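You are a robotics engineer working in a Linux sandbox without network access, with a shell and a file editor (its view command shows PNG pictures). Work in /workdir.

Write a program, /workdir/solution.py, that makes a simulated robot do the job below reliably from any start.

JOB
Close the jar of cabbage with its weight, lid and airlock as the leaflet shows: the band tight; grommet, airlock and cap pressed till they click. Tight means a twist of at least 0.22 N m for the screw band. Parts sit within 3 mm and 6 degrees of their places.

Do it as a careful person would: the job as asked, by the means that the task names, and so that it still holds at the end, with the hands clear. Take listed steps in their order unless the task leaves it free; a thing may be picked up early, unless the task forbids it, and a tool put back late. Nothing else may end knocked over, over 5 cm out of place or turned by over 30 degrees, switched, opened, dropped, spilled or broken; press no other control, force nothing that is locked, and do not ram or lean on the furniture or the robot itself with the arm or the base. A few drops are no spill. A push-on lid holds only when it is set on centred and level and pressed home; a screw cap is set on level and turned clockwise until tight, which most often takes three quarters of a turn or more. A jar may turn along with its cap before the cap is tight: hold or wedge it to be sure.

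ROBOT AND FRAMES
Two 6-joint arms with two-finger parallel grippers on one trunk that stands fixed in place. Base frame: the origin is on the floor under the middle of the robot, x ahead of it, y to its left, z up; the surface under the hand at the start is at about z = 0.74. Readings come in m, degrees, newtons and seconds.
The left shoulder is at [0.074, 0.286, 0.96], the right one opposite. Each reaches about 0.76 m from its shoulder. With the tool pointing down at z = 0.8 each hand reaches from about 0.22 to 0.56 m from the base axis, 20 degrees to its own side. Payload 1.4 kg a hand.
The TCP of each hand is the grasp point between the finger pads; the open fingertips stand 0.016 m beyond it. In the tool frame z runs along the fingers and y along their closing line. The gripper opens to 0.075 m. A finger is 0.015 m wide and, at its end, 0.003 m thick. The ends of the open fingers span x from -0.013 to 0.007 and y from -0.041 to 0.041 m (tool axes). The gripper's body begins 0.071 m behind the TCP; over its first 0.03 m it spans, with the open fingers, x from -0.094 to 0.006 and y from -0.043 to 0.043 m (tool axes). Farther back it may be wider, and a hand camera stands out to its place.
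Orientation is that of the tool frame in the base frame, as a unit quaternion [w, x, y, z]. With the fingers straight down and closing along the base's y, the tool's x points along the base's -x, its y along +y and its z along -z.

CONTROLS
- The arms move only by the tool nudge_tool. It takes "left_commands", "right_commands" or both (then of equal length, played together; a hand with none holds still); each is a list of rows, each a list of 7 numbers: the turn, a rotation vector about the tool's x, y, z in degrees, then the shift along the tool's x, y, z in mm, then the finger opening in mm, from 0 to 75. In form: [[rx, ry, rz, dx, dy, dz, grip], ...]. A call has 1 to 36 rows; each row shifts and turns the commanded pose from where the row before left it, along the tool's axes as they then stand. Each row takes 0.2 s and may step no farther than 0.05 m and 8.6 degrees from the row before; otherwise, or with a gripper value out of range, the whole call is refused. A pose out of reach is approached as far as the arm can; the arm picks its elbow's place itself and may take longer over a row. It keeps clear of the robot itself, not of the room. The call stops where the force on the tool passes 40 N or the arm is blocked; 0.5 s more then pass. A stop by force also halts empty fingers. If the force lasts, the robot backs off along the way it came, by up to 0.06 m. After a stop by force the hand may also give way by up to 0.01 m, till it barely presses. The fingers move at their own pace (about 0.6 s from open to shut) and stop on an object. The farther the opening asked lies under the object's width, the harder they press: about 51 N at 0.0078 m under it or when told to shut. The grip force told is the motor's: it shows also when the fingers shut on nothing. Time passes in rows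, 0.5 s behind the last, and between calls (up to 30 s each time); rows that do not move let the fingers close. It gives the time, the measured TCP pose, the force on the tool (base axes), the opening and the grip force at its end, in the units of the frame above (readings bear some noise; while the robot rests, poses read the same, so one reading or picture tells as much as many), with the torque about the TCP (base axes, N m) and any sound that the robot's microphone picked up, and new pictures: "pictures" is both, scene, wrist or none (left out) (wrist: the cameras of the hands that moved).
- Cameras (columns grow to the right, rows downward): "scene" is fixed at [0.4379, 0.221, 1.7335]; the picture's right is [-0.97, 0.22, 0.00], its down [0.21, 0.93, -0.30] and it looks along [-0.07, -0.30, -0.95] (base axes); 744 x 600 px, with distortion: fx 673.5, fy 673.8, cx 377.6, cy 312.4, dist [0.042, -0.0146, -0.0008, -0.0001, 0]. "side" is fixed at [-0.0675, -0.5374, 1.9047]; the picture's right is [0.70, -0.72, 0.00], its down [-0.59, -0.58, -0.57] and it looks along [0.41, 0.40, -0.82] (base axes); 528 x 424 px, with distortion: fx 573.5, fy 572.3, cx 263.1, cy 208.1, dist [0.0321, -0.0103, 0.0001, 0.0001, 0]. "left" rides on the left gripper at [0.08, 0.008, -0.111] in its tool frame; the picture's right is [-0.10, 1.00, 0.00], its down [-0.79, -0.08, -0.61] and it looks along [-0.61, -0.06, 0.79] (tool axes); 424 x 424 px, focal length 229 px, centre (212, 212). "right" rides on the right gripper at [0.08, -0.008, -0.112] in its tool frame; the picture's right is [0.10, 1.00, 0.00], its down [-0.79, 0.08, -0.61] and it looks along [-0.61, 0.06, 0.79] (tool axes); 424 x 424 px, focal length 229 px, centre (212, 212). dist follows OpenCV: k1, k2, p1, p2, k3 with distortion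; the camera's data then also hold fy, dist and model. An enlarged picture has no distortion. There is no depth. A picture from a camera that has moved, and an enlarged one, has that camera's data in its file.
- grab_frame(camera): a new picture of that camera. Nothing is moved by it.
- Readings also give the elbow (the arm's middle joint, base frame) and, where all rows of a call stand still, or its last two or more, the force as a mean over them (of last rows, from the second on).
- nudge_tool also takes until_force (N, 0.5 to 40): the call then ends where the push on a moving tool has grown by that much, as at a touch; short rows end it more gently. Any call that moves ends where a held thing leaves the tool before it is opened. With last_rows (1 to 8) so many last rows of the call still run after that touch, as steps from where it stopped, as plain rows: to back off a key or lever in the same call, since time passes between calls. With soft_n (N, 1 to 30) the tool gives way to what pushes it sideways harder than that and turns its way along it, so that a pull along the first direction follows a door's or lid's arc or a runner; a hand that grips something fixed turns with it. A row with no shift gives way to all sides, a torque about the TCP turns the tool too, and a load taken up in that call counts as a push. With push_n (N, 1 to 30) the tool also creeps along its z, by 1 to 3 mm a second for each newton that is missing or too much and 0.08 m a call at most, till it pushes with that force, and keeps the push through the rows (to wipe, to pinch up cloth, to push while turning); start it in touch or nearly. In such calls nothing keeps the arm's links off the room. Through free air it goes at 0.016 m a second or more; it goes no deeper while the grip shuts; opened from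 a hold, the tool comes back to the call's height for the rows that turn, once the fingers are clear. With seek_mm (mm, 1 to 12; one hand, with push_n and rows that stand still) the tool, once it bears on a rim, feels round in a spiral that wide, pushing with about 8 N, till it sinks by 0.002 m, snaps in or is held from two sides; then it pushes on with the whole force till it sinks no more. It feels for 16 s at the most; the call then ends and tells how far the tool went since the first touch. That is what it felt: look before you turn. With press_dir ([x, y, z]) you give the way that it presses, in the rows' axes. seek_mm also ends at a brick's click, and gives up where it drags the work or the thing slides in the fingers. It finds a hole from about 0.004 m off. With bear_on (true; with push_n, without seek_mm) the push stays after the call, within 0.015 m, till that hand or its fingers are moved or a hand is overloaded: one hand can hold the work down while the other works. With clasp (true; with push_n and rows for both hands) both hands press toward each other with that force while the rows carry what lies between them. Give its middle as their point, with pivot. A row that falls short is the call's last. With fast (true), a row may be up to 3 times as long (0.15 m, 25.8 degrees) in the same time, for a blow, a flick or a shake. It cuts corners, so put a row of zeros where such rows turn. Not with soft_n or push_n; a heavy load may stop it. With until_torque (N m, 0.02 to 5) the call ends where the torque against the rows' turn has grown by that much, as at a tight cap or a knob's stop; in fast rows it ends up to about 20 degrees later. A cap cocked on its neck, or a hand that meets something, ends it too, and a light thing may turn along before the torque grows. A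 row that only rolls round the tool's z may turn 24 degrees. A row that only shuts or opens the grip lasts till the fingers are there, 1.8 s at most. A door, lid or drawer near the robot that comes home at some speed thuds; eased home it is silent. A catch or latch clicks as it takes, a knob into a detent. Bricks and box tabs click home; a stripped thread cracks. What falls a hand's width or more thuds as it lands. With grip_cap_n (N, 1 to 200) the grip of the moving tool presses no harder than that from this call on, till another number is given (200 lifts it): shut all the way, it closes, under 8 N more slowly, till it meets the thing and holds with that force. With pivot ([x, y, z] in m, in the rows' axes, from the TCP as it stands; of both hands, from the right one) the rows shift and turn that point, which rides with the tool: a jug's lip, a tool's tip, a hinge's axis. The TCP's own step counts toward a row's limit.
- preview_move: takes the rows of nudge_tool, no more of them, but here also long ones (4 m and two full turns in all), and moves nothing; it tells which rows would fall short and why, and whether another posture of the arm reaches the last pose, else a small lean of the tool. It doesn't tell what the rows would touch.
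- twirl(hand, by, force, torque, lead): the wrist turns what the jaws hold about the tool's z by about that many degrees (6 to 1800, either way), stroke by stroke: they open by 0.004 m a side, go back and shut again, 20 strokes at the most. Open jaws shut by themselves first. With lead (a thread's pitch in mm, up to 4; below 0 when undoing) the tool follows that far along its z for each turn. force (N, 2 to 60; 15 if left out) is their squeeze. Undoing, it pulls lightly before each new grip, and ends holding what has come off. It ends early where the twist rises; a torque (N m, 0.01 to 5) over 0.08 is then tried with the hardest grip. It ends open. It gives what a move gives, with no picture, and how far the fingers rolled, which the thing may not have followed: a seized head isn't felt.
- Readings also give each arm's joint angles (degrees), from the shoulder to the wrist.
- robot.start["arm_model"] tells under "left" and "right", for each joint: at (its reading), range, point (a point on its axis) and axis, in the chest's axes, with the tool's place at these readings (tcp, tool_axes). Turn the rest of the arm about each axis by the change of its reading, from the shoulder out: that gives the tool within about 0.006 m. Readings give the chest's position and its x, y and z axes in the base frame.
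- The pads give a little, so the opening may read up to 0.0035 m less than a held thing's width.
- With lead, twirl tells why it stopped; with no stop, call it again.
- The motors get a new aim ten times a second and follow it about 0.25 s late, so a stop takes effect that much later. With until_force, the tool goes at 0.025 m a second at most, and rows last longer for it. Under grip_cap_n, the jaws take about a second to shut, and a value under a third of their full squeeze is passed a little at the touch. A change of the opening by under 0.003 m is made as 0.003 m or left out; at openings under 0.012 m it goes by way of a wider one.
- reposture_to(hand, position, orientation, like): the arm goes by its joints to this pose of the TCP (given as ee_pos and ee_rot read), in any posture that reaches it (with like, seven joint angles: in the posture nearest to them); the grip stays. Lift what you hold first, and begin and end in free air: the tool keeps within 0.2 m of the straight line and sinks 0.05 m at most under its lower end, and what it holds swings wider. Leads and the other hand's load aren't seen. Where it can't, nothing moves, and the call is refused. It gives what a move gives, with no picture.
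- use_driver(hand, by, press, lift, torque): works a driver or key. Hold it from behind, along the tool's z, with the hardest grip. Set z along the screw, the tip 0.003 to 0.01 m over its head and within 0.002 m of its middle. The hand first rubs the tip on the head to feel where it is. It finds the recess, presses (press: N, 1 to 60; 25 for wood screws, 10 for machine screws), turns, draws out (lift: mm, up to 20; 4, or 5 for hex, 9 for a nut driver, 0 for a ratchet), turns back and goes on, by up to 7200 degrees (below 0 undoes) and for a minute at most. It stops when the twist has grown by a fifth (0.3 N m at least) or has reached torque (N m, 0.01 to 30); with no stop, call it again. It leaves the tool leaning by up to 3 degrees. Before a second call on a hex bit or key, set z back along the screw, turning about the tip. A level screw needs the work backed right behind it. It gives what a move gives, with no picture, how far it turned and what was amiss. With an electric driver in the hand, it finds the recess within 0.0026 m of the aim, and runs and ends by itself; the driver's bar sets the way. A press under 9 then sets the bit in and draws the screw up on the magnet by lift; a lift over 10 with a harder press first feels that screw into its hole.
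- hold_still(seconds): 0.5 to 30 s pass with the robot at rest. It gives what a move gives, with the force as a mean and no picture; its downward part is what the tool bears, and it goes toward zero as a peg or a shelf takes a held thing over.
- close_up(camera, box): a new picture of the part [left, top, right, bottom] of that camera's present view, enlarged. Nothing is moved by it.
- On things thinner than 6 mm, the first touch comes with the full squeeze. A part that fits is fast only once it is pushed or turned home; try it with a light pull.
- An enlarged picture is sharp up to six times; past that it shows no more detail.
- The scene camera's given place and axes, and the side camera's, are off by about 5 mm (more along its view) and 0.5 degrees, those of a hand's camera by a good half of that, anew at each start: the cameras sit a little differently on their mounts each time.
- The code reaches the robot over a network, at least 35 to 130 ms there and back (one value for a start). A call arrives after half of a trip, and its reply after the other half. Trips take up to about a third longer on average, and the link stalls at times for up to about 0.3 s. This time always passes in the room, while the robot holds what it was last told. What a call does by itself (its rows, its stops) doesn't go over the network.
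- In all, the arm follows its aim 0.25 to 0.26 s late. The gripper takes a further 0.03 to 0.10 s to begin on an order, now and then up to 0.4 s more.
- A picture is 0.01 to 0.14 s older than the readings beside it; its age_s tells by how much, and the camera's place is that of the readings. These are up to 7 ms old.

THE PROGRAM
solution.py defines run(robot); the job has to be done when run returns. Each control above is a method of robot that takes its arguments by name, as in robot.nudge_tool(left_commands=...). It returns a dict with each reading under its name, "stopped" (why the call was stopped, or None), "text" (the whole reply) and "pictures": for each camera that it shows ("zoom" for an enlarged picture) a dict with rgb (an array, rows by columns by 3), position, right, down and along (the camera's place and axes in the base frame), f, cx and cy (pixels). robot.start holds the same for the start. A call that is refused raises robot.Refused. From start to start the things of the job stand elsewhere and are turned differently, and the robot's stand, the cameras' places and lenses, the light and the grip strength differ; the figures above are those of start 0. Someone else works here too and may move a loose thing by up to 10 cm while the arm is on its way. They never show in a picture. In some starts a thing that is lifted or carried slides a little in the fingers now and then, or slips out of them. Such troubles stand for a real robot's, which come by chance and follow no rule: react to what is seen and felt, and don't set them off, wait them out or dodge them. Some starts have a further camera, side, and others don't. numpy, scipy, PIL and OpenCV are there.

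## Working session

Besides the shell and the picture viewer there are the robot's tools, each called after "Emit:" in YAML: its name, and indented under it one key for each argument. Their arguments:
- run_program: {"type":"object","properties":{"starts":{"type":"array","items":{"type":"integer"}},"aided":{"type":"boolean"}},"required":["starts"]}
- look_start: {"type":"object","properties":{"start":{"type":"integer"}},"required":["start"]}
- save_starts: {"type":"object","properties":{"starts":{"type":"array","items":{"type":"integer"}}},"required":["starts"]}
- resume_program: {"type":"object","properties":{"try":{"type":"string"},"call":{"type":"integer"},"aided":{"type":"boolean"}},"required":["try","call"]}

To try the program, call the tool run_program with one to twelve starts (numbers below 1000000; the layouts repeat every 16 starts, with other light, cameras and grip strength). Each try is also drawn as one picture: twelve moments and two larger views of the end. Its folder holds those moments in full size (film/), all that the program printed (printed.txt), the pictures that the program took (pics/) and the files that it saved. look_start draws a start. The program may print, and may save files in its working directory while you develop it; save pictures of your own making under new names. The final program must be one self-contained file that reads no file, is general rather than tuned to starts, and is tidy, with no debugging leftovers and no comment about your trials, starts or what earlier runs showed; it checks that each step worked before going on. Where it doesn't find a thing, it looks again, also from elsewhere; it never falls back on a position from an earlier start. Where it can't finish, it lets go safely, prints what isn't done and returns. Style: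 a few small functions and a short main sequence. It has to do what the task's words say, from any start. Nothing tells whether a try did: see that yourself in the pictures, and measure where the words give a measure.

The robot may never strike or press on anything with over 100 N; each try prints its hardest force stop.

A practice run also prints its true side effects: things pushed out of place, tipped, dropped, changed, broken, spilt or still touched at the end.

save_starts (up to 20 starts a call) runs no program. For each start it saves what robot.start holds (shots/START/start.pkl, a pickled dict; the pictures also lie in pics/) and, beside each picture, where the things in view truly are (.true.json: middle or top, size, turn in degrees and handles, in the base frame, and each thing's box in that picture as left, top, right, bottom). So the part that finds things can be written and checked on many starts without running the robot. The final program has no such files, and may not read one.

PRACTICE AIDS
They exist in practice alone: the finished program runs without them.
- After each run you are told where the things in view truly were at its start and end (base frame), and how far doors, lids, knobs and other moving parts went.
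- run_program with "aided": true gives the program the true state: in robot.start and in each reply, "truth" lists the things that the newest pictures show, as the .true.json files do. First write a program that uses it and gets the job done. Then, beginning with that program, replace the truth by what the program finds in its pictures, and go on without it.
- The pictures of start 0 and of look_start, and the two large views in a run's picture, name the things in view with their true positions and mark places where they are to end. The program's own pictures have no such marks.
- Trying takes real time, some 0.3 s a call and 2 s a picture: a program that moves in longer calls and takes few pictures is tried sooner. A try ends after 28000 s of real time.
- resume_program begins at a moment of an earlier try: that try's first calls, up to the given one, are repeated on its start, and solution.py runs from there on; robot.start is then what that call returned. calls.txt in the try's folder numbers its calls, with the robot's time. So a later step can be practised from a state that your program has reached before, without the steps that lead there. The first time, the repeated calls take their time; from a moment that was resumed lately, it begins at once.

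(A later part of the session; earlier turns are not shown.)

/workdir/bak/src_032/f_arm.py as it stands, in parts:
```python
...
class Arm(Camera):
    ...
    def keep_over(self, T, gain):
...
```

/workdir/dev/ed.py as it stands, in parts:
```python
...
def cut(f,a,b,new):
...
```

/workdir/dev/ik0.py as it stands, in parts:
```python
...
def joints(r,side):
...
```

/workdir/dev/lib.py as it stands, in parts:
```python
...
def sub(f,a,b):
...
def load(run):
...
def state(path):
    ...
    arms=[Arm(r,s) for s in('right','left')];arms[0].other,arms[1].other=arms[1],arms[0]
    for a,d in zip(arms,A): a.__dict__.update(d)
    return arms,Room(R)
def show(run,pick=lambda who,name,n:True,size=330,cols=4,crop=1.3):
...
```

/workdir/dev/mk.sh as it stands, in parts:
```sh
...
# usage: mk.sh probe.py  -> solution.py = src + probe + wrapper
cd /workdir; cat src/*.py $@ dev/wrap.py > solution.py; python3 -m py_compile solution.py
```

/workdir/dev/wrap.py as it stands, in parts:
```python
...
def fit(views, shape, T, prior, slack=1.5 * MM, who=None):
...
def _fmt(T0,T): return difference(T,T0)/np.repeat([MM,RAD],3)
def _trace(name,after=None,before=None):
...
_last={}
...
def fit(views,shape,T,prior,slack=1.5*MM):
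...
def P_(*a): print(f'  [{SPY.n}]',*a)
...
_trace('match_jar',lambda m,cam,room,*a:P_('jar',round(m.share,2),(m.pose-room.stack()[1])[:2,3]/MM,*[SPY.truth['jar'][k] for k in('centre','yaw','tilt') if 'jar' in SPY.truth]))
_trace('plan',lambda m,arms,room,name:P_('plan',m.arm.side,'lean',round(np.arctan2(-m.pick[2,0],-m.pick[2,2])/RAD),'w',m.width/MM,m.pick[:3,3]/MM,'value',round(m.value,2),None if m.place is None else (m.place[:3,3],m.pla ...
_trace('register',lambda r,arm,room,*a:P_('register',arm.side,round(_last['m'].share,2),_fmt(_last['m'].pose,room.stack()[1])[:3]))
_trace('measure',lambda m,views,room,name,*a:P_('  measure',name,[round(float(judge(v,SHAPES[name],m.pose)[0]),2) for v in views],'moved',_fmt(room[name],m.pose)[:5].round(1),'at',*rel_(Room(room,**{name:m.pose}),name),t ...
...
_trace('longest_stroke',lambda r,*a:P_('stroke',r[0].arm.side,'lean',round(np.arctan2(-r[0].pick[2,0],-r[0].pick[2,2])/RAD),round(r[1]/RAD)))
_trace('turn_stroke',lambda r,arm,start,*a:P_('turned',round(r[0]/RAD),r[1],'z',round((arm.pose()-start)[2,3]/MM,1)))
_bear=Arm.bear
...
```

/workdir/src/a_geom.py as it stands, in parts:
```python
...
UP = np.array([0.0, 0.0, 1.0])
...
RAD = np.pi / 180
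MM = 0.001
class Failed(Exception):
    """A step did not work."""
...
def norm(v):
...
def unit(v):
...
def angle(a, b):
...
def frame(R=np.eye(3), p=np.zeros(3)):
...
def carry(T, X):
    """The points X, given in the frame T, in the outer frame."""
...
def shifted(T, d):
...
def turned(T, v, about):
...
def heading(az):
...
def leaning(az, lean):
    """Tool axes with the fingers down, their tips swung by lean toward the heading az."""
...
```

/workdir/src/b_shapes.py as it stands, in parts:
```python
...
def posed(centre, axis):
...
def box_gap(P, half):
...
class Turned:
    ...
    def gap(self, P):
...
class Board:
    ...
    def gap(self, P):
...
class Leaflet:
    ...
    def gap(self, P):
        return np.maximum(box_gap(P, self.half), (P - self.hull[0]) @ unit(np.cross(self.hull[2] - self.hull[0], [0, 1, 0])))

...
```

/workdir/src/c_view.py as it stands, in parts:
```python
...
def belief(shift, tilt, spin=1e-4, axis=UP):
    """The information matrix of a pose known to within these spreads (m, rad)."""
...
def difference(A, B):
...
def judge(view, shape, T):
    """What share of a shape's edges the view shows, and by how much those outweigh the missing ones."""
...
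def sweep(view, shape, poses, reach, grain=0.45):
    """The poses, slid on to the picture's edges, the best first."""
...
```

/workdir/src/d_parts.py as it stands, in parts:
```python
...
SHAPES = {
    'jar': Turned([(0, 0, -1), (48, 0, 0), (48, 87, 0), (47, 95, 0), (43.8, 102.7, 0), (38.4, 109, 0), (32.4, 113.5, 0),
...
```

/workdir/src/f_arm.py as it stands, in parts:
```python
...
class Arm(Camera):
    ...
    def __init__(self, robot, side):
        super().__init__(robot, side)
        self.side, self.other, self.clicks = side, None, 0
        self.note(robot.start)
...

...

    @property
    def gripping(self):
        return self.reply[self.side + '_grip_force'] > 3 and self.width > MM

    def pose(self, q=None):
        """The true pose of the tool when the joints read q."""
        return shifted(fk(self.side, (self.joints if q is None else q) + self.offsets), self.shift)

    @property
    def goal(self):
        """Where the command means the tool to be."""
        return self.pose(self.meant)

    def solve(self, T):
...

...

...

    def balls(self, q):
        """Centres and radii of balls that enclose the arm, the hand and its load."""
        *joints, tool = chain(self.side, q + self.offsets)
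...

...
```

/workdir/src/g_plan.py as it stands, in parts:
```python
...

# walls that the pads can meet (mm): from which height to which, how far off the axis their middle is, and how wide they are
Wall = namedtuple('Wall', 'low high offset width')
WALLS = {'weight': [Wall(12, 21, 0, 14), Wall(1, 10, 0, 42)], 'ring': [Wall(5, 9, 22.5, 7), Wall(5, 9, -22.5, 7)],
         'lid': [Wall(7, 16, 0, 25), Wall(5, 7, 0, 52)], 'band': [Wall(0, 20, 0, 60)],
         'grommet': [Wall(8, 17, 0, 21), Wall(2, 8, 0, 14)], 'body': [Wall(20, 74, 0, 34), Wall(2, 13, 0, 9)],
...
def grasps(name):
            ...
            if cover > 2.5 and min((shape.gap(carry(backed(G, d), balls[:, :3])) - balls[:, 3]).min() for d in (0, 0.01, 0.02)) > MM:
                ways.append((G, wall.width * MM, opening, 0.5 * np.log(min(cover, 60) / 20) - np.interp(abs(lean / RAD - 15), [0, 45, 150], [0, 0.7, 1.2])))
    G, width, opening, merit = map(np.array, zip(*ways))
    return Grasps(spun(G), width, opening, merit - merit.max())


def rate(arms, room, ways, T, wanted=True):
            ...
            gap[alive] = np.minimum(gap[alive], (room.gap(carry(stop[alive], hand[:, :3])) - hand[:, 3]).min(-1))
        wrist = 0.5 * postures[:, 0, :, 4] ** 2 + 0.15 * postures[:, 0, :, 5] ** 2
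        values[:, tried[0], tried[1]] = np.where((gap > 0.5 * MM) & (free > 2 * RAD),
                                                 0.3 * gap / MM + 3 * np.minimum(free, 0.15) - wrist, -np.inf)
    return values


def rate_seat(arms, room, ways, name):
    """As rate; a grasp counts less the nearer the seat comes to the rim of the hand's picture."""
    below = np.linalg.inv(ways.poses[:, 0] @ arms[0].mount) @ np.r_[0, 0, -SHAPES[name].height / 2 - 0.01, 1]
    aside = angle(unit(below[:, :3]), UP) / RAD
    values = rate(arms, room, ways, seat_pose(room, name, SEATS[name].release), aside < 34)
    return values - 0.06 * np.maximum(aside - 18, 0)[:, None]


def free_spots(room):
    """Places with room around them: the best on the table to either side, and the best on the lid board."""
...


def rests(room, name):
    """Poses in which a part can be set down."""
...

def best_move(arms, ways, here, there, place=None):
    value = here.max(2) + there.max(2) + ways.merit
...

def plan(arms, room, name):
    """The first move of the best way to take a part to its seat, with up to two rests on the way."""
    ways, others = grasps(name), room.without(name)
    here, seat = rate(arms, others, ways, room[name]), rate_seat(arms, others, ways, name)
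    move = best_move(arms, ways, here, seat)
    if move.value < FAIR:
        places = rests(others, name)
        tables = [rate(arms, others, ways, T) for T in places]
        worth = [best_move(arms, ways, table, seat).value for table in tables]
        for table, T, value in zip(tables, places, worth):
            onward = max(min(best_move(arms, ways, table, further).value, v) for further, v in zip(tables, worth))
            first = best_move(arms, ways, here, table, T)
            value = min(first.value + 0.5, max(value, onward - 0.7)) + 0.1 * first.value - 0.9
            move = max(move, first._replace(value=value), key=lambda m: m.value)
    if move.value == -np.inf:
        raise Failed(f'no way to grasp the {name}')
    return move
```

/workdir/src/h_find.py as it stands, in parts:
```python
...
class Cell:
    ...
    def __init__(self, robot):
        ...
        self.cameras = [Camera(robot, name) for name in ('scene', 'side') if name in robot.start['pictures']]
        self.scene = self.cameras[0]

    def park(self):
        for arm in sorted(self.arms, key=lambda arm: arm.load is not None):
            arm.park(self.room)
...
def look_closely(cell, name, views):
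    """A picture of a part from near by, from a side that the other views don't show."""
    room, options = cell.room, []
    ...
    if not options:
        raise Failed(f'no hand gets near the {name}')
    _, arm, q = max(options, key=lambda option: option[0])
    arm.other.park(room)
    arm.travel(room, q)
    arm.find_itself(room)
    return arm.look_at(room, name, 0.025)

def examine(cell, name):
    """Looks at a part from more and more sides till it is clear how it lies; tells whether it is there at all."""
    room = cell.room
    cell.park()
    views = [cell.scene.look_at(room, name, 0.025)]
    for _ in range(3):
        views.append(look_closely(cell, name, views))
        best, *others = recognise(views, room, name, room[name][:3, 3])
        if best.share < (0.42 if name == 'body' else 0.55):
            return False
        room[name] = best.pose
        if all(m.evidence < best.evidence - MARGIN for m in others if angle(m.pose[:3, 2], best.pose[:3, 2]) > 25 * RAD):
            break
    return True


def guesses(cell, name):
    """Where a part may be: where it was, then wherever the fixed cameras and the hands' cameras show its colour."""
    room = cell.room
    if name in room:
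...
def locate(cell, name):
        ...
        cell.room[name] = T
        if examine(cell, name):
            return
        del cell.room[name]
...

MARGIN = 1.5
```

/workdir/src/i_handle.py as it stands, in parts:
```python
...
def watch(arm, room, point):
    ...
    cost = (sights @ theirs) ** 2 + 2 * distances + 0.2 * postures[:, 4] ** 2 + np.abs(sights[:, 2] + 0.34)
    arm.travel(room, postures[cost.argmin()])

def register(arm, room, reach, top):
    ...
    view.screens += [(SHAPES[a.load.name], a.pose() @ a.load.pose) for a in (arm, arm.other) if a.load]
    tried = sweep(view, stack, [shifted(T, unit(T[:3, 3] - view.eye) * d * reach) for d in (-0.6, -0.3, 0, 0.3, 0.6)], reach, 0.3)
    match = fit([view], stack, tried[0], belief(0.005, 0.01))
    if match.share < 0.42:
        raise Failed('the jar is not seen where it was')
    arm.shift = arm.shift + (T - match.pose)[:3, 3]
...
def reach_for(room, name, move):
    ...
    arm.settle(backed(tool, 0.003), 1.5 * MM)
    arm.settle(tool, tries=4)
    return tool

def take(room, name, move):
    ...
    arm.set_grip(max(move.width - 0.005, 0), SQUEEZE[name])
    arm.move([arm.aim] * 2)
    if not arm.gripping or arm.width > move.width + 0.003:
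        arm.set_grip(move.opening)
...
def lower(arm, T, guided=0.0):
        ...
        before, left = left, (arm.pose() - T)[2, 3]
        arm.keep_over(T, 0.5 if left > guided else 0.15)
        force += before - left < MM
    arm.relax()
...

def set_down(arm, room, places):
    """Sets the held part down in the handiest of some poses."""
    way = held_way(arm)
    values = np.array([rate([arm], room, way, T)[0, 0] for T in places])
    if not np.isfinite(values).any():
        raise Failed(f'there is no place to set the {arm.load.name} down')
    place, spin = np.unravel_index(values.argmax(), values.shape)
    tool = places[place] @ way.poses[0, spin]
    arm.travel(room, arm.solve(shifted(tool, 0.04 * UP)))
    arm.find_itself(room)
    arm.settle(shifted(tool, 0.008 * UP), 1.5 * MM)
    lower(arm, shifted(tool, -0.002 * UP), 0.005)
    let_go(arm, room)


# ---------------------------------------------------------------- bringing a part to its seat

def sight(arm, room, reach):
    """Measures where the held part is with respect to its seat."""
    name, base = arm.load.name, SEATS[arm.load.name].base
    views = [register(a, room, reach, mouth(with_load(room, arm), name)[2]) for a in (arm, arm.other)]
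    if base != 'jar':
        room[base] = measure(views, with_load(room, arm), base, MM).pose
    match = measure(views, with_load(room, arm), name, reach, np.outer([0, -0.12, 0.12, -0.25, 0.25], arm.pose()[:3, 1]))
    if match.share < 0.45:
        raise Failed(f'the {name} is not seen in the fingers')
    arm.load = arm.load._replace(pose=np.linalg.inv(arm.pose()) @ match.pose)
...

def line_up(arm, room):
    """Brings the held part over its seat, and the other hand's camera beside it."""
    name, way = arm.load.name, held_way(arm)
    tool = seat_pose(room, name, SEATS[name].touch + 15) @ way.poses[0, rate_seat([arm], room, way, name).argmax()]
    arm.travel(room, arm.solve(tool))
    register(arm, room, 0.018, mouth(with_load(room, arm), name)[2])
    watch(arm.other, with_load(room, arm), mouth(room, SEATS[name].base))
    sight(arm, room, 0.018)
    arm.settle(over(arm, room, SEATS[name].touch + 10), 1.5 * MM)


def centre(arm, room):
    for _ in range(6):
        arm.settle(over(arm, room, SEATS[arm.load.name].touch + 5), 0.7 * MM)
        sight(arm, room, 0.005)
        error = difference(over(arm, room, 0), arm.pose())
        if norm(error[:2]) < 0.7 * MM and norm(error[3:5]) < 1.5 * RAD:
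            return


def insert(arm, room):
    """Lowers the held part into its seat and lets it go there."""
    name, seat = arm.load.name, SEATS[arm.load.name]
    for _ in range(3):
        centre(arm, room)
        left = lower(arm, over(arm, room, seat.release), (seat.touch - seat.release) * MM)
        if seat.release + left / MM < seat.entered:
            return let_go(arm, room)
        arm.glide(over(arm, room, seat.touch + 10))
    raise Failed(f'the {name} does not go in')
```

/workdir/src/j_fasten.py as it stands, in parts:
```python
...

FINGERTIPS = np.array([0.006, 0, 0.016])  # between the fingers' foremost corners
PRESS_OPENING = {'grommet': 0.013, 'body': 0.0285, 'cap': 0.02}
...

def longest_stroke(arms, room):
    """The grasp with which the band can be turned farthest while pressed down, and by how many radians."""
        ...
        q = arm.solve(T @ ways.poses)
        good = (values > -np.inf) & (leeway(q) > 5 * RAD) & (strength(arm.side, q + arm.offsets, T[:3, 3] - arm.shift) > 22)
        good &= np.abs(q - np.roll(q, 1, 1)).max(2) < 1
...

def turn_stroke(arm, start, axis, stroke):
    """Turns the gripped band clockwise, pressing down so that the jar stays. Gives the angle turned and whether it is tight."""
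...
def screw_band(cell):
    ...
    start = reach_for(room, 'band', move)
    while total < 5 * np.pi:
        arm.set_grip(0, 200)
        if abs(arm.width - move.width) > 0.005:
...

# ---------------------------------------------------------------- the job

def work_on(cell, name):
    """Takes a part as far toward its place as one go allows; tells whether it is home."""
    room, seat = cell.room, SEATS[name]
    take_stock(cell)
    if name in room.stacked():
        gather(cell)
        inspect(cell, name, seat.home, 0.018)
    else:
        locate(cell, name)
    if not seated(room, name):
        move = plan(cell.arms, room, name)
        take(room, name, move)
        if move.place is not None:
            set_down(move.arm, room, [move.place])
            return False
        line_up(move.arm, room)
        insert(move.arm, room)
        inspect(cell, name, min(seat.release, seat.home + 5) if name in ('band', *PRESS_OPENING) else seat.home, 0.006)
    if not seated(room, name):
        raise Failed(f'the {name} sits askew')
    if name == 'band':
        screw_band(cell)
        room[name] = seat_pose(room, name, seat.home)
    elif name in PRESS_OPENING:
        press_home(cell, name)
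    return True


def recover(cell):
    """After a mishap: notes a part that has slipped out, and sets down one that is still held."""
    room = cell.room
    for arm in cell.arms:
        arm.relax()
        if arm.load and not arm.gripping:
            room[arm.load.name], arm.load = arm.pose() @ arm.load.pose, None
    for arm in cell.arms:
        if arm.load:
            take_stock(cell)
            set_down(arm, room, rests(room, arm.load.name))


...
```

View /workdir/start0/pics/000_side.png

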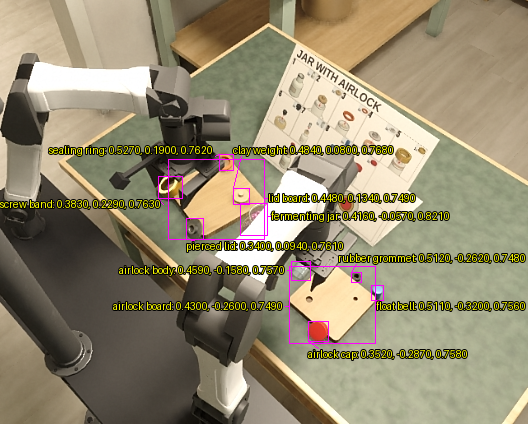

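```bash
cd /workdir && cat > /tmp/e2.py <<'EOF'
exec(open('/workdir/dev/ed.py').read())
A='src/f_arm.py';G='src/g_plan.py';H='src/h_find.py';I='src/i_handle.py';J='src/j_fasten.py'
sub(A,"self.side, self.other, self.clicks = side, None, 0","self.side, self.other, self.clicks, self.mishaps = side, None, 0, []")
sub(A,"""    def balls(self, q):
""","""    def misgiving(self, q):
        \"\"\"How near postures are to those in which a step has just gone wrong.\"\"\"
        return sum(np.exp(-norm(q - posture) ** 2 / 0.4) for posture in self.mishaps)

    def balls(self, q):
""")
sub('src/b_shapes.py',"return np.maximum(box_gap(P, self.half), (P - self.hull[0]) @ unit(np.cross(self.hull[2] - self.hull[0], [0, 1, 0])))",
"""face = unit(np.cross(self.hull[2] - self.hull[0], [0, 1, 0]))
        return np.maximum(box_gap(P, self.half), (P - self.hull[0]) @ face) - 8 * MM""")

# ---- plan
sub(G,"""# walls that the pads can meet (mm): from which height to which, how far off the axis their middle is, and how wide they are
Wall = namedtuple('Wall', 'low high offset width')
WALLS = {'weight': [Wall(12, 21, 0, 14), Wall(1, 10, 0, 42)], 'ring': [Wall(5, 9, 22.5, 7), Wall(5, 9, -22.5, 7)],
""","""# walls that the pads can meet (mm): from which height to which, how far off the axis their middle is, how wide they are,
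# and how much is to be said against them
Wall = namedtuple('Wall', 'low high offset width drawback', defaults=[0])
WALLS = {'weight': [Wall(12, 21, 0, 14), Wall(1, 10, 0, 42)],
         'ring': [Wall(5, 9, 22.5, 7), Wall(5, 9, -22.5, 7), Wall(5, 9, 0, 52, 3)],
""")
sub(G,"""                ways.append((G, wall.width * MM, opening, 0.5 * np.log(min(cover, 60) / 20) - np.interp(abs(lean / RAD - 15), [0, 45, 150], [0, 0.7, 1.2])))
""","""                awkward = np.interp(abs(lean / RAD - 15), [0, 45, 150], [0, 0.7, 1.2]) + wall.drawback
                ways.append((G, wall.width * MM, opening, 0.5 * np.log(min(cover, 60) / 20) - awkward))
""")
sub(G,"""        wrist = 0.5 * postures[:, 0, :, 4] ** 2 + 0.15 * postures[:, 0, :, 5] ** 2
""","""        strain = [0.5 * q[:, 4] ** 2 + 0.15 * q[:, 5] ** 2 + arm.misgiving(q) for arm, q in zip(arms, postures[:, 0])]
""")
sub(G,"0.15) - wrist, -np.inf)","0.15) - strain, -np.inf)")
cut(G,"def rate_seat(","def free_spots(",'''def rate_seat(arms, room, ways, name):
    """As rate, for the grasps with which the hand's camera has a good view of the seat."""
    lean = np.arctan2(-ways.poses[:, 0, 2, 0], -ways.poses[:, 0, 2, 2]) / RAD
    values = rate(arms, room, ways, seat_pose(room, name, SEATS[name].release), lean > -14)
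    return values - np.interp(lean, [-12, 0, 64, 100], [0.5, 0, 0, 0.7])[:, None]


''')
cut(G,"def rests(","def best_move(",'''def rests(room, name, tilts=None, drop=0.0):
    """Poses in which a part can be let go: those in which it stays, or with given tilts and this far over the ground."""
    tilts = tilts or [tilt for tilt in (0, 90) if tilt in RESTS[name] and (name, tilt) != ('body', 0)]
    axes = [np.sin(tilt * RAD) * heading(az) + np.cos(tilt * RAD) * UP for tilt in tilts
            for az in np.arange(8 if tilt else 1) * np.pi / 4]
    poses = [posed(spot, axis) for spot in free_spots(room) for axis in axes]
    return [shifted(T, UP * (drop + T[2, 3] - carry(T, SHAPES[name].hull)[:, 2].min())) for T in poses]


''')
cut(G,"def plan(",None,'''def plan(arms, room, name):
    """The first move of the best way to take a part to its seat, with up to two rests on the way; None if there is none.

    A flat part that lies upside down is let go steeply tilted, so that it tips over."""
    ways, others = grasps(name), room.without(name)
    here, seat = rate(arms, others, ways, room[name]), rate_seat(arms, others, ways, name)
    move = best_move(arms, ways, here, seat)
    if move.value < FAIR and here.max() > -np.inf:
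        places = rests(others, name)
        tables = [rate(arms, others, ways, T) for T in places]
        worth = [best_move(arms, ways, table, seat).value for table in tables]
        for table, T, value in zip(tables, places, worth):
            onward = max(min(best_move(arms, ways, table, further).value, v) for further, v in zip(tables, worth))
            first = best_move(arms, ways, here, table, T)
            value = min(first.value + 0.5, max(value, onward - 0.7)) + 0.1 * first.value - 0.7 - norm((T - room[name])[:2, 3])
            move = max(move, first._replace(value=value), key=lambda m: m.value)
    for tilt, drop in ((45, 0.002), (60, 0.015), (70, 0.03)):
        if move.value == -np.inf and room[name][2, 2] < np.cos(tilt * RAD):
            moves = [best_move(arms, ways, here, rate(arms, others, ways, T), T) for T in rests(others, name, [tilt], drop)]
            move = max([move, *moves], key=lambda m: m.value)
    return move if move.value > -np.inf else None


''')

# ---- find
cut(H,"def examine(","def guesses(",'''def examine(cell, name):
    """Looks at a part from more and more sides till it is clear how it lies; tells whether it is there at all."""
    room = cell.room
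    cell.park()
    views = [cell.scene.look_at(room, name, 0.025)]
    for enough in (0.42 if name == 'body' else 0.55, 0.35, 0.35):
        views.append(look_closely(cell, name, views))
        if views[-1] is None:
            return len(views) > 2
        best, *others = recognise(views, room, name, room[name][:3, 3])
        if best.share < enough:
            return len(views) > 2
        room[name] = best.pose
        if all(m.evidence < best.evidence - 1.5 for m in others if angle(m.pose[:3, 2], best.pose[:3, 2]) > 25 * RAD):
            break
    return True


''')
sub(H,'''from a side that the other views don't show."""''','''from a side that the other views don't show; None if no hand gets near."""''')
sub(H,"""        raise Failed(f'no hand gets near the {name}')
    _, arm, q = max(options, key=lambda option: option[0])
    arm.other.park(room)
    arm.travel(room, q)
""","""        return None
    options.sort(key=lambda option: -option[0])
    arm = options[0][1]
    arm.other.park(room)
    arm.travel(room, *[q for _, holder, q in options if holder is arm][:30:6])
""")
sub(H,"        if examine(cell, name):\n","        if cell.scene.sees(T[:3, 3]) and examine(cell, name):\n")
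cut(H,"\n\nMARGIN = 1.5",None,"")

# ---- handle
sub(I,"    arm.travel(room, postures[cost.argmin()])","    arm.travel(room, *postures[np.argsort(cost)[:40:8]])")
sub(I,"""    tried = sweep(view, stack, [shifted(T, unit(T[:3, 3] - view.eye) * d * reach) for d in (-0.6, -0.3, 0, 0.3, 0.6)], reach, 0.3)
    match = fit([view], stack, tried[0], belief(0.005, 0.01))
    if match.share < 0.42:
""","""    depths = np.linspace(-1, 1, 7 if reach > 0.01 else 3) * reach
    tried = sweep(view, stack, [shifted(T, unit(T[:3, 3] - view.eye) * depth) for depth in depths], reach, 0.3)
    matches = [fit([view], stack, S, belief(0.005, 0.01)) for S in [T, *tried[:len(depths) // 2]]]
    match = max(matches, key=lambda m: m.evidence - 0.35 * norm((m.pose - T)[:3, 3]) / reach)
    if match.share < 0.38:
""")
sub(I,"    arm.settle(tool, tries=4)\n","    arm.settle(tool, tries=4, push=4)\n")
sub(I,"    arm.move([arm.aim] * 2)\n","    arm.play([arm.aim] * 2)\n")
sub(I,"        arm.keep_over(T, 0.5 if left > guided else 0.15)\n","        arm.correct((0.5 if left > guided else 0.15) * difference(T, arm.pose()) * [1, 1, 0, 0.5, 0.5, 0.5])\n")
cut(I,"def set_down(","# ---------------------------------------------------------------- bringing",'''def set_down(arm, room, places):
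    """Sets the held part down in the handiest of some poses; tells whether any was within reach."""
    way = held_way(arm)
    values = np.array([rate([arm], room, way, T)[0, 0] - norm((T - arm.pose())[:2, 3]) for T in places])
    if not np.isfinite(values).any():
        return False
    place, spin = np.unravel_index(values.argmax(), values.shape)
    tool = places[place] @ way.poses[0, spin]
    arm.travel(room, arm.solve(shifted(tool, 0.04 * UP)))
    arm.find_itself(room)
    arm.settle(shifted(tool, 0.008 * UP), 1.5 * MM)
    lower(arm, shifted(tool, -0.002 * UP), 0.005)
    let_go(arm, room)
    return True


def put_aside(arm, room):
    """Sets the held part down wherever it can be: at rest if possible, else tilted and low over the ground."""
    name = arm.load.name
    for tilts, drop in ((None, 0), (None, 0.01), ([25, 50], 0.005), ([25, 50, 75, 110, 145], 0.025)):
        if set_down(arm, room, rests(room, name, tilts, drop)):
            return
    raise Failed(f'there is no place to set the {name} down')


''')
cut(I,"def line_up(",None,'''def line_up(arm, room):
    """Brings the held part over its seat, and the other hand's camera beside it."""
    name, way = arm.load.name, held_way(arm)
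    values = rate_seat([arm], room, way, name)[0, 0]
    spins = [spin for spin in np.argsort(-values) if values[spin] > -np.inf]
    arm.travel(room, *arm.solve(seat_pose(room, name, SEATS[name].touch + 15) @ way.poses[0, spins[:9:3]]))
    register(arm, room, 0.018, mouth(with_load(room, arm), name)[2])
    watch(arm.other, with_load(room, arm), mouth(room, SEATS[name].base))
    sight(arm, room, 0.018)
    arm.settle(over(arm, room, SEATS[name].touch + 10), 1.5 * MM)


def centre(arm, room, height):
    """Moves and measures till the held part is upright over its seat."""
    for _ in range(6):
        arm.settle(over(arm, room, height), 0.7 * MM)
        sight(arm, room, 0.005)
        error = difference(over(arm, room, 0), arm.pose())
        if norm(error[:2]) < 0.7 * MM and norm(error[3:5]) < 1.5 * RAD:
            return


def insert(arm, room):
    """Lowers the held part into its seat and lets it go there."""
    name, seat = arm.load.name, SEATS[arm.load.name]
    for _ in range(3):
        centre(arm, room, seat.touch + 5)
        left = lower(arm, over(arm, room, seat.release), (seat.touch - seat.release) * MM)
        if seat.release + left / MM < seat.entered:
            if name == 'bell':
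                centre(arm, room, seat.release)
            return let_go(arm, room)
        arm.glide(over(arm, room, seat.touch + 10))
    raise Failed(f'the {name} does not go in')


def deliver(cell, arm):
    """Puts the held part into its seat; after a mishap that leaves it in the fingers, looks round and tries once more."""
    try:
        line_up(arm, cell.room)
        insert(arm, cell.room)
    except Failed as mishap:
        if not (arm.load and arm.gripping):
            raise
        print(f'{arm.load.name}: {mishap}')
        cell.pause()
        take_stock(cell)
        line_up(arm, cell.room)
        insert(arm, cell.room)
''')
sub(H,"""    def park(self):
""","""    @property
    def clicks(self):
        \"\"\"How many parts have been heard to click in and not out again.\"\"\"
        return sum(arm.clicks for arm in self.arms)

    def pause(self):
        \"\"\"After a mishap: takes the strain off the arms and notes the postures they were in.\"\"\"
        for arm in self.arms:
            arm.relax()
            arm.mishaps.append(arm.joints)

    def park(self):
""")

# ---- fasten
cut(J,"FINGERTIPS =","def longest_stroke(",'''FINGERTIPS = np.array([6, 0, 16]) * MM  # between the fingers' foremost corners
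POINTING = np.array([0.36, 0, 0.93])  # the way in which the fingers taper
# the opening, the point of the tool that comes to the middle of a part's top, how far the fingertips then are in the part,
# and the count of clicks when it is home; the body takes the fingers like a wedge
Press = namedtuple('Press', 'opening contact depth clicks')
PRESSES = {'grommet': Press(0.013, FINGERTIPS, 0, 1), 'body': Press(0.013, np.array([-2.3, 0, 6]) * MM, 0.011, 2),
           'cap': Press(0.008, FINGERTIPS, 0, 3)}


def pressing_pose(arms, room, top, contact, shift=0.02 * UP):
    """The arm and the tool pose, free also when shifted, that can press hardest on a point, and that force."""
    az, lean = (v.ravel() for v in np.meshgrid(np.arange(-180, 180, 10) * RAD, np.arange(7.5, 51, 2.5) * RAD))
    poses, options = frame(leaning(az, lean), top - leaning(az, lean) @ contact), []
    hand, both = hand_balls(0.013), np.array([poses, shifted(poses, shift)])
    free = (room.gap(carry(both, hand[:, :3])) - hand[:, 3]).min((0, 2)) > 0
    for arm in arms:
        q = arm.solve(both)
        force, spare = np.minimum(arm.strength(q[0], top), 38), arm.leeway(q).min(0)
        value = force - 15 * abs(lean - 18 * RAD) + 30 * np.minimum(spare, 0.12) - 5 * arm.misgiving(q[0])
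        options += [(value[i], arm, poses[i], force[i]) for i in np.flatnonzero(free & (spare > 2 * RAD))]
    if not options:
        raise Failed('no fingertip gets there')
    return max(options, key=lambda option: option[0])[1:]


def press_home(cell, name):
    """Presses a part down with two fingertips, harder and harder, till it clicks."""
    room, top, press = cell.room, mouth(cell.room, name), PRESSES[name]
    arm, tool, most = pressing_pose(cell.arms, room.without(name), top, press.contact)
    ahead = tool[:3, :3] @ POINTING
    above = [shifted(tool, -ahead * (press.depth + gap)) for gap in (0.02, 0.005, 0.004)]
    arm.other.park(room)
    arm.grip = press.opening
    arm.travel(room, arm.solve(above[0]))
    for T, reach in zip(above, (0.015, 0.005, 0.003)):
        arm.settle(T)
        register(arm, room, reach, top[2] + 0.02)
    arm.settle(above[-1], 0.6 * MM)
    arm.glide(shifted(tool, -0.004 * UP), 2 * MM)
    for force in np.arange(2, most + 1, 2):
        height = (arm.pose() - tool)[2, 3]
        missed = height < -0.02 or force == 6 and height > 0.006
        if cell.clicks >= press.clicks or missed or not arm.bear([tool] * 2, force, top):
            break
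    arm.relax()
    arm.set_grip(0)
    arm.glide(above[0])
    if cell.clicks < press.clicks:
        raise Failed(f'the {name} did not click')


def drag(cell, name):
    """Draws a part that can't be grasped into the open, with the fingertips resting on it or in it."""
    room, others = cell.room, cell.room.without(name)
    middle, ways = room[name][:3, 3], 0.04 * heading(np.arange(12) * np.pi / 6)
    top = np.r_[middle[:2], carry(room[name], SHAPES[name].hull)[:, 2].max()]
    gaps = [SHAPES[other].gap(carry(np.linalg.inv(T), middle + np.array([ways / 2, ways]))) for other, T in others.items()]
    way = ways[np.argmax(np.minimum(gaps, 0.06).sum((0, 1)) - 0.6 * norm((middle + ways)[:, :2] - [0.42, 0]))]
    arm, tool, _ = pressing_pose(cell.arms, others, top, FINGERTIPS, way)
    arm.other.park(room)
    arm.grip = 0
    arm.travel(room, arm.solve(shifted(tool, 0.05 * UP)))
    aim_at(arm, room, name)
    tool = shifted(tool, room[name][:3, 3] - middle)
    arm.settle(shifted(tool, 0.006 * UP))
    for share in [0] * 4 + list(np.linspace(0, 1, 9)):
        arm.bear([shifted(tool, share * way)], 4, top + share * way)
    arm.relax()
    arm.glide(shifted(arm.goal, 0.04 * UP))
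    room[name] = shifted(room[name], 0.7 * way)


''')
cut(J,"        good = (values > -np.inf) & (leeway","        good &=","        good = (values > -np.inf) & (arm.leeway(q) > 4 * RAD) & (arm.strength(q, T[:3, 3]) > 22)\n")
cut(J,"def turn_stroke(","# ---------------------------------------------------------------- the job",'''def tight(twists):
    """Whether the twists read so far show 0.22 N m, with a margin for the wrist's friction."""
    return np.clip(np.subtract(twists, 0.3), 0, 0.06).sum() > 0.11


def turn_stroke(arm, start, axis, stroke, twists):
    """Turns the gripped band clockwise, pressing down so that the jar stays, and notes the twists. Gives the angle turned."""
    for turn in np.arange(0, stroke + 1e-6, 6 * RAD)[1:]:
        borne = arm.bear([turned(start, -turn * UP, axis)], 20 if max(twists) > 0.2 else 16, axis)
        twists.append(arm.reply[arm.side + '_ft_torque'][2] * borne)
        if not borne or tight(twists) or (arm.pose() - start)[2, 3] < -0.015:
            break
    return turn


def screw_band(cell):
    """Turns the band stroke by stroke till it is tight, following the jar if that creeps."""
    room = cell.room
    move, stroke = longest_stroke(cell.arms, room)
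    arm, axis, total, twists = move.arm, room['band'][:3, 3], 0, [0]
    room['band'] = frame(p=axis)
    start = reach_for(room, 'band', move)
    while total < 5 * np.pi:
        arm.set_grip(0, 200)
        if abs(arm.width - move.width) > 0.005:
            break
        turn = turn_stroke(arm, start, axis, stroke, twists)
        arm.relax()
        creep = (arm.pose() - turned(start, -turn * UP, axis))[:3, 3] * [1, 1, 0]
        arm.set_grip(move.opening)
        if norm(creep) > 3 * MM:
            start, axis = shifted(start, creep), axis + creep
            room.update({name: shifted(room[name], creep) for name in room.stacked()})
        if tight(twists):
            return arm.glide(backed(arm.goal, 0.04))
        total += turn
        start = shifted(start, -UP * min(turn / (2 * np.pi) * 4 * MM, max(start[2, 3] - lowest, 0)))
        arm.move(arm.solve(np.array([turned(start, -a * UP, axis) for a in np.linspace(turn, 0, 12)])) + arm.lead)
        arm.settle(start, 1.2 * MM, 4)
    arm.set_grip(move.opening)
    raise Failed('the band does not get tight')


''')
sub(J,"    while total < 5 * np.pi:\n","    lowest = start[2, 3] - (off_seat(room, 'band')[1] - SEATS['band'].home) * MM\n    while total < 5 * np.pi:\n")
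cut(J,"def work_on(",None,'''def work_on(cell, name):
    """Takes a part as far toward its place as one go allows; tells whether it is home."""
    room, seat = cell.room, SEATS[name]
    take_stock(cell)
    if name in room.stacked():
        gather(cell)
        inspect(cell, name, seat.home, 0.018)
    else:
        locate(cell, name)
    if not seated(room, name):
        move = plan(cell.arms, room, name)
        if move is None:
            drag(cell, name)
            return False
        take(room, name, move)
        if move.place is not None:
            set_down(move.arm, room, [move.place])
            return False
        deliver(cell, move.arm)
        inspect(cell, name, min(seat.release, seat.home + 5) if name in ('band', *PRESSES) else seat.home, 0.006)
    if not seated(room, name):
        raise Failed(f'the {name} sits askew')
    if name in ('band', *PRESSES):
        screw_band(cell) if name == 'band' else press_home(cell, name)
        take_stock(cell)
        gather(cell)
        inspect(cell, name, seat.home, 0.018)
        if not seated(room, name) or off_seat(room, name)[1] > seat.home + 2.5:
            raise Failed(f'the {name} is not home')
    return True


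def free_hands(cell):
    """Notes a part that has slipped out, and sets down one that is still held."""
    room = cell.room
    for arm in cell.arms:
        if arm.load and not arm.gripping:
            name = arm.load.name
            room[name], arm.load = arm.pose() @ arm.load.pose, None
            if name not in room.stacked():
                del room[name]
    for arm in cell.arms:
        if arm.load:
            take_stock(cell)
            put_aside(arm, room)


def install(cell, name):
    """Works on a part till it is home, starting afresh after each mishap."""
    for arm in cell.arms:
        arm.mishaps.clear()
    for _ in range(10):
        try:
            free_hands(cell)
            if work_on(cell, name):
                return
        except (Failed, cell.refusal) as mishap:
            print(f'{name}: {mishap}')
            cell.pause()
    raise Failed(f'the {name} could not be put in place')


def withdraw(cell):
    """Lets go of what is held and takes the hands away, as far as that can be done."""
    for step in (free_hands, Cell.park):
        try:
            step(cell)
        except (Failed, cell.refusal) as mishap:
            print(mishap)


def run(robot):
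    cell, left = Cell(robot), list(PARTS)
    try:
        survey(cell)
        for arm in cell.arms:
            warm_up(arm, cell.room)
        for name in PARTS:
            install(cell, name)
            left.remove(name)
        print('the jar is closed')
    except (Failed, robot.Refused) as reason:
        print(f'{reason}; not done: {", ".join(left)}')
    withdraw(cell)
''')
sub(H,"self.scene = self.cameras[0]","self.scene, self.refusal = self.cameras[0], robot.Refused")
W='dev/wrap.py'
sub(W,"_trace('plan',lambda m,arms,room,name:P_('plan',","_trace('plan',lambda m,arms,room,name:P_('NO PLAN') if m is None else P_('plan',")
sub(W,"_trace('register',lambda r,arm,room,*a:P_('register',arm.side,round(_last['m'].share,2),_fmt(_last['m'].pose,room.stack()[1])[:3]))",
"_trace('register',lambda r,arm,room,*a:P_('register',arm.side,round(judge(r,*room.stack())[0],2),((arm.shift-_last['shift'])/MM).round(1),'elbow',round(arm.joints[2]/RAD)),lambda arm,*a:_last.update(shift=arm.shift))")
sub(W,"_trace('turn_stroke',lambda r,arm,start,*a:P_('turned',round(r[0]/RAD),r[1],'z',round((arm.pose()-start)[2,3]/MM,1)))",
"_trace('turn_stroke',lambda r,arm,start,axis,stroke,tw:P_('turned',round(r/RAD),np.array(tw[-6:]),'off',_fmt(turned(start,-r*UP,axis),arm.pose())[:3].round(1)))")
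EOF
python3 /tmp/e2.py && dev/mk.sh && sed -i 's/except Failed as e: s+=. FAIL.;break/except Failed as e: m=None\n            if m is None: s+=" FAIL";break/' dev/q1.py && sed -i 's/    for a,d in zip(arms,A): a.__dict__.update(d)/    for a,d in zip(arms,A): a.__dict__.update(d)/' dev/lib.py && cat dev/q2.py | head -20; (python3 dev/q1.py 48 49 50 51 52 53 54 55 > /tmp/a.txt 2>&1 & python3 dev/q1.py 56 57 58 59 60 61 62 63 > /tmp/b.txt 2>&1; wait); cat /tmp/a.txt /tmp/b.txt
```

```text
exec(open('/workdir/dev/lib.py').read());cv2.setNumThreads(1)
def lean_of(T): return np.arctan2(-T[...,2,0],-T[...,2,2])/RAD
for a in sys.argv[1:]:
    n,k=a.split(':');n=int(n)
    run=glob.glob(f'/workdir/runs/0[23][90]_start{n}')[0];arms,_=state(run+'/state_end.pkl')
    for a in arms: a.offsets*=0;a.shift*=0
    room=Room(pickle.load(open(run+'/recal.pkl','rb'))[0])
    for p in PARTS[:PARTS.index(k)]: room[p]=seat_pose(room,p,SEATS[p].home)
    W=grasps(k);o=room.without(k);L=lean_of(W.poses[:,0]).round()
    print(n%16,k,room[k][:3,3],room[k][:3,2],len(L),'spots',[s.round(2).tolist() for s in free_spots(o)])
    here=rate(arms,o,W,room[k]);seat=rate_seat(arms,o,W,k)
    for w in set(W.width):
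      m=W.width==w
      print(' width',w,'ways',sorted(set(L[m].astype(int).tolist())))
      for i,a in enumerate(arms):
        print('  ',a.side,'here',sorted(set(L[m&(here[i].max(1)>-9)].astype(int).tolist())),'seat',sorted(set(L[m&(seat[i].max(1)>-9)].astype(int).tolist())))
0 jar [ 0.4  -0.05] weight(0) l18w14:2.3 | ring(0) l18w7:1.6 | lid(45) r18w25:2.4 | band(27) l24w60:2.3 | grommet(0) r12w21:2.1 | body(90) r-90w34:1.0->t90 r60w34:1.9 | bell(0) r24w22:1.8 | cap(47) r-24w41:1.5->t0 r24w41:2.1 77s
1 jar [ 0.5  -0.05] weight(0) l36w14:2.1 | ring(0) l36w7:1.4 | lid(22) r24w25:2.5 | band(0) l36w60:2.3 | grommet(90) l-72w21:0.5->t90 r72w21:1.2 | body(90) r-90w9:0.7->t90 r60w34:1.6 | bell(0) r36w22:1.6 | cap(0) r36w41:2.0 41s
2 jar [ 0.45 -0.11] weight(0) r30w14:2.2 | ring(0) l36w7:1.4 | lid(0) r12w25:2.7 | band(0) r24w60:2.4 | grommet(0) r30w21:1.9 | body(91) r-90w34:1.0->t90 r66w34:1.8 | bell(89) r-90w22:-0.6->t90 r72w22:0.6 | cap(41) r24w41:2.0 41s
3 jar [ 0.42 -0.07] weight(0) r18w14:2.3 | ring(0) l24w7:1.5 | lid(0) r12w25:2.7 | band(26) l30w60:2.1 | grommet(0) r30w21:1.6 | body(90) r72w34:1.6 | bell(0) r24w22:1.8 | cap(48) r-6w41:1.5->t0 r24w41:2.1 22s
4 jar [ 0.48 -0.09] weight(0) l36w14:2.1 | ring(0) l36w7:1.4 | lid(0) r18w25:2.7 | band(0) r18w60:2.4 | grommet(0) r18w21:1.8 | body(90) r72w34:1.8 | bell(0) r30w22:1.7 | cap(180) l-132w41:-0.5->t90 l60w41:1.8 22s
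5 jar [ 0.39 -0.07] weight(0) r18w14:2.3 | ring(48) l24w7:1.3 | lid(0) r12w25:2.7 | band(0) l24w60:2.4 | grommet(0) r12w21:1.8 | body(90) r66w34:1.5 | bell(0) r24w22:1.8 | cap(50) r24w41:2.1 16s
6 jar [ 0.47 -0.06] weight(0) l30w14:2.1 | ring(0) l30w7:1.5 | lid(23) l48w25:2.4 | band(28) r18w60:2.4 | grommet(63) r66w21:1.5 | body(90) r-48w34:0.9->t90 l60w34:1.7 | bell(89) r-90w22:0.3->t90 r66w22:1.1 | cap(43) r30w41:2.0 36s
7 jar [0.4  0.03] weight(0) l18w14:2.3 | ring(0) l12w7:1.7 | lid(24) l42w25:2.5 | band(21) l18w60:2.4 | grommet(180) r144w14:-0.4->t90 l72w21:1.1 | body(90) r-90w34:1.1->t90 r60w34:1.8 | bell(89) r132w22:0.3->t90 l66w22:1.2 | cap(0) l30w41:2.1 47s
8 jar [ 0.53 -0.03] weight(52) l66w14:0.7 | ring(0) l36w7:1.4 | lid(0) l42w25:2.5 | band(27) l36w60:2.1 | grommet(0) r36w21:1.6 | body(90) r108w34:1.1->t90 r60w34:1.9 | bell(0) r42w22:1.6 | cap(0) r42w41:1.8 56s
9 jar [ 0.41 -0.08] weight(0) l24w14:2.3 | ring(0) l24w7:1.6 | lid(0) r12w25:2.7 | band(23) r36w60:2.2 | grommet(0) r12w21:1.7 | body(90) r60w34:1.6 | bell(0) r24w22:1.8 | cap(0) r24w41:2.2 31s
Traceback (most recent call last):
  File "/workdir/dev/q1.py", line 4, in <module>
    run=glob.glob(f'/workdir/runs/0[23][90]_start{n}')[0];arms,_=state(run+'/state_end.pkl')
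        ~~~~~~~~~~~~~~~~~~~~~~~~~~~~~~~~~~~~~~~~~~~~~~^^^
IndexError: list index out of range
```

```bash
cd /workdir && ls -d runs/0[23][90]_start*/recal.pkl | tr '\n' ' '; (python3 dev/q1.py 59 60 61 > /tmp/a.txt 2>&1 & python3 dev/q1.py 62 63 > /tmp/b.txt 2>&1; wait); cat /tmp/a.txt /tmp/b.txt
```

```text
runs/029_start48/recal.pkl runs/029_start50/recal.pkl runs/029_start54/recal.pkl runs/029_start55/recal.pkl runs/030_start49/recal.pkl runs/030_start51/recal.pkl runs/030_start52/recal.pkl runs/030_start53/recal.pkl runs/030_start56/recal.pkl runs/030_start57/recal.pkl runs/030_start59/recal.pkl runs/030_start60/recal.pkl runs/030_start61/recal.pkl runs/030_start62/recal.pkl runs/030_start63/recal.pkl 11 jar [0.45 0.09] weight(0) l18w14:2.3 | ring(0) l12w7:1.7 | lid(0) l12w25:2.7 | band(28) l18w60:2.4 | grommet(0) l18w21:1.8 | body(1) r36w34:2.4 | bell(0) l30w22:1.7 | cap(0) l30w41:2.1 30s
12 jar [ 0.44 -0.02] weight(0) l24w14:2.3 | ring(0) l24w7:1.6 | lid(0) l24w25:2.6 | band(30) l24w60:2.3 | grommet(0) r18w21:2.1 | body(90) r102w34:1.1->t90 r66w34:1.9 | bell(0) r30w22:1.7 | cap(0) r30w41:2.0 50s
13 jar [ 0.57 -0.13] weight(0) r48w14:1.8 | ring(0) l54w7:1.2 | lid(0) r42w25:2.5 | band(0) r30w60:2.3 | grommet(0) r36w21:1.5 | body(90) r90w34:1.0 | bell(0) r42w22:1.6 | cap(0) r42w41:1.9 44s
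14 jar [ 0.49 -0.05] weight(48) l54w14:1.6 | ring(0) l36w7:1.4 | lid(0) r24w25:2.6 | band(25) r54w60:1.9 | grommet(180) r144w14:-1.1->t90 l72w21:1.1 | body(0) r24w34:2.6 | bell(89) r-90w22:0.3->t90 r72w22:1.0 | cap(0) r36w41:2.0 83s
15 jar [ 0.43 -0.07] weight(53) r-12w14:1.1->t0 r18w14:2.3 | ring(0) l30w7:1.5 | lid(0) r12w25:2.7 | band(23) r36w60:2.2 | grommet(0) r12w21:1.8 | body(0) r18w34:2.7 | bell(0) r24w22:1.7 | cap(0) r24w41:2.2 40s
```

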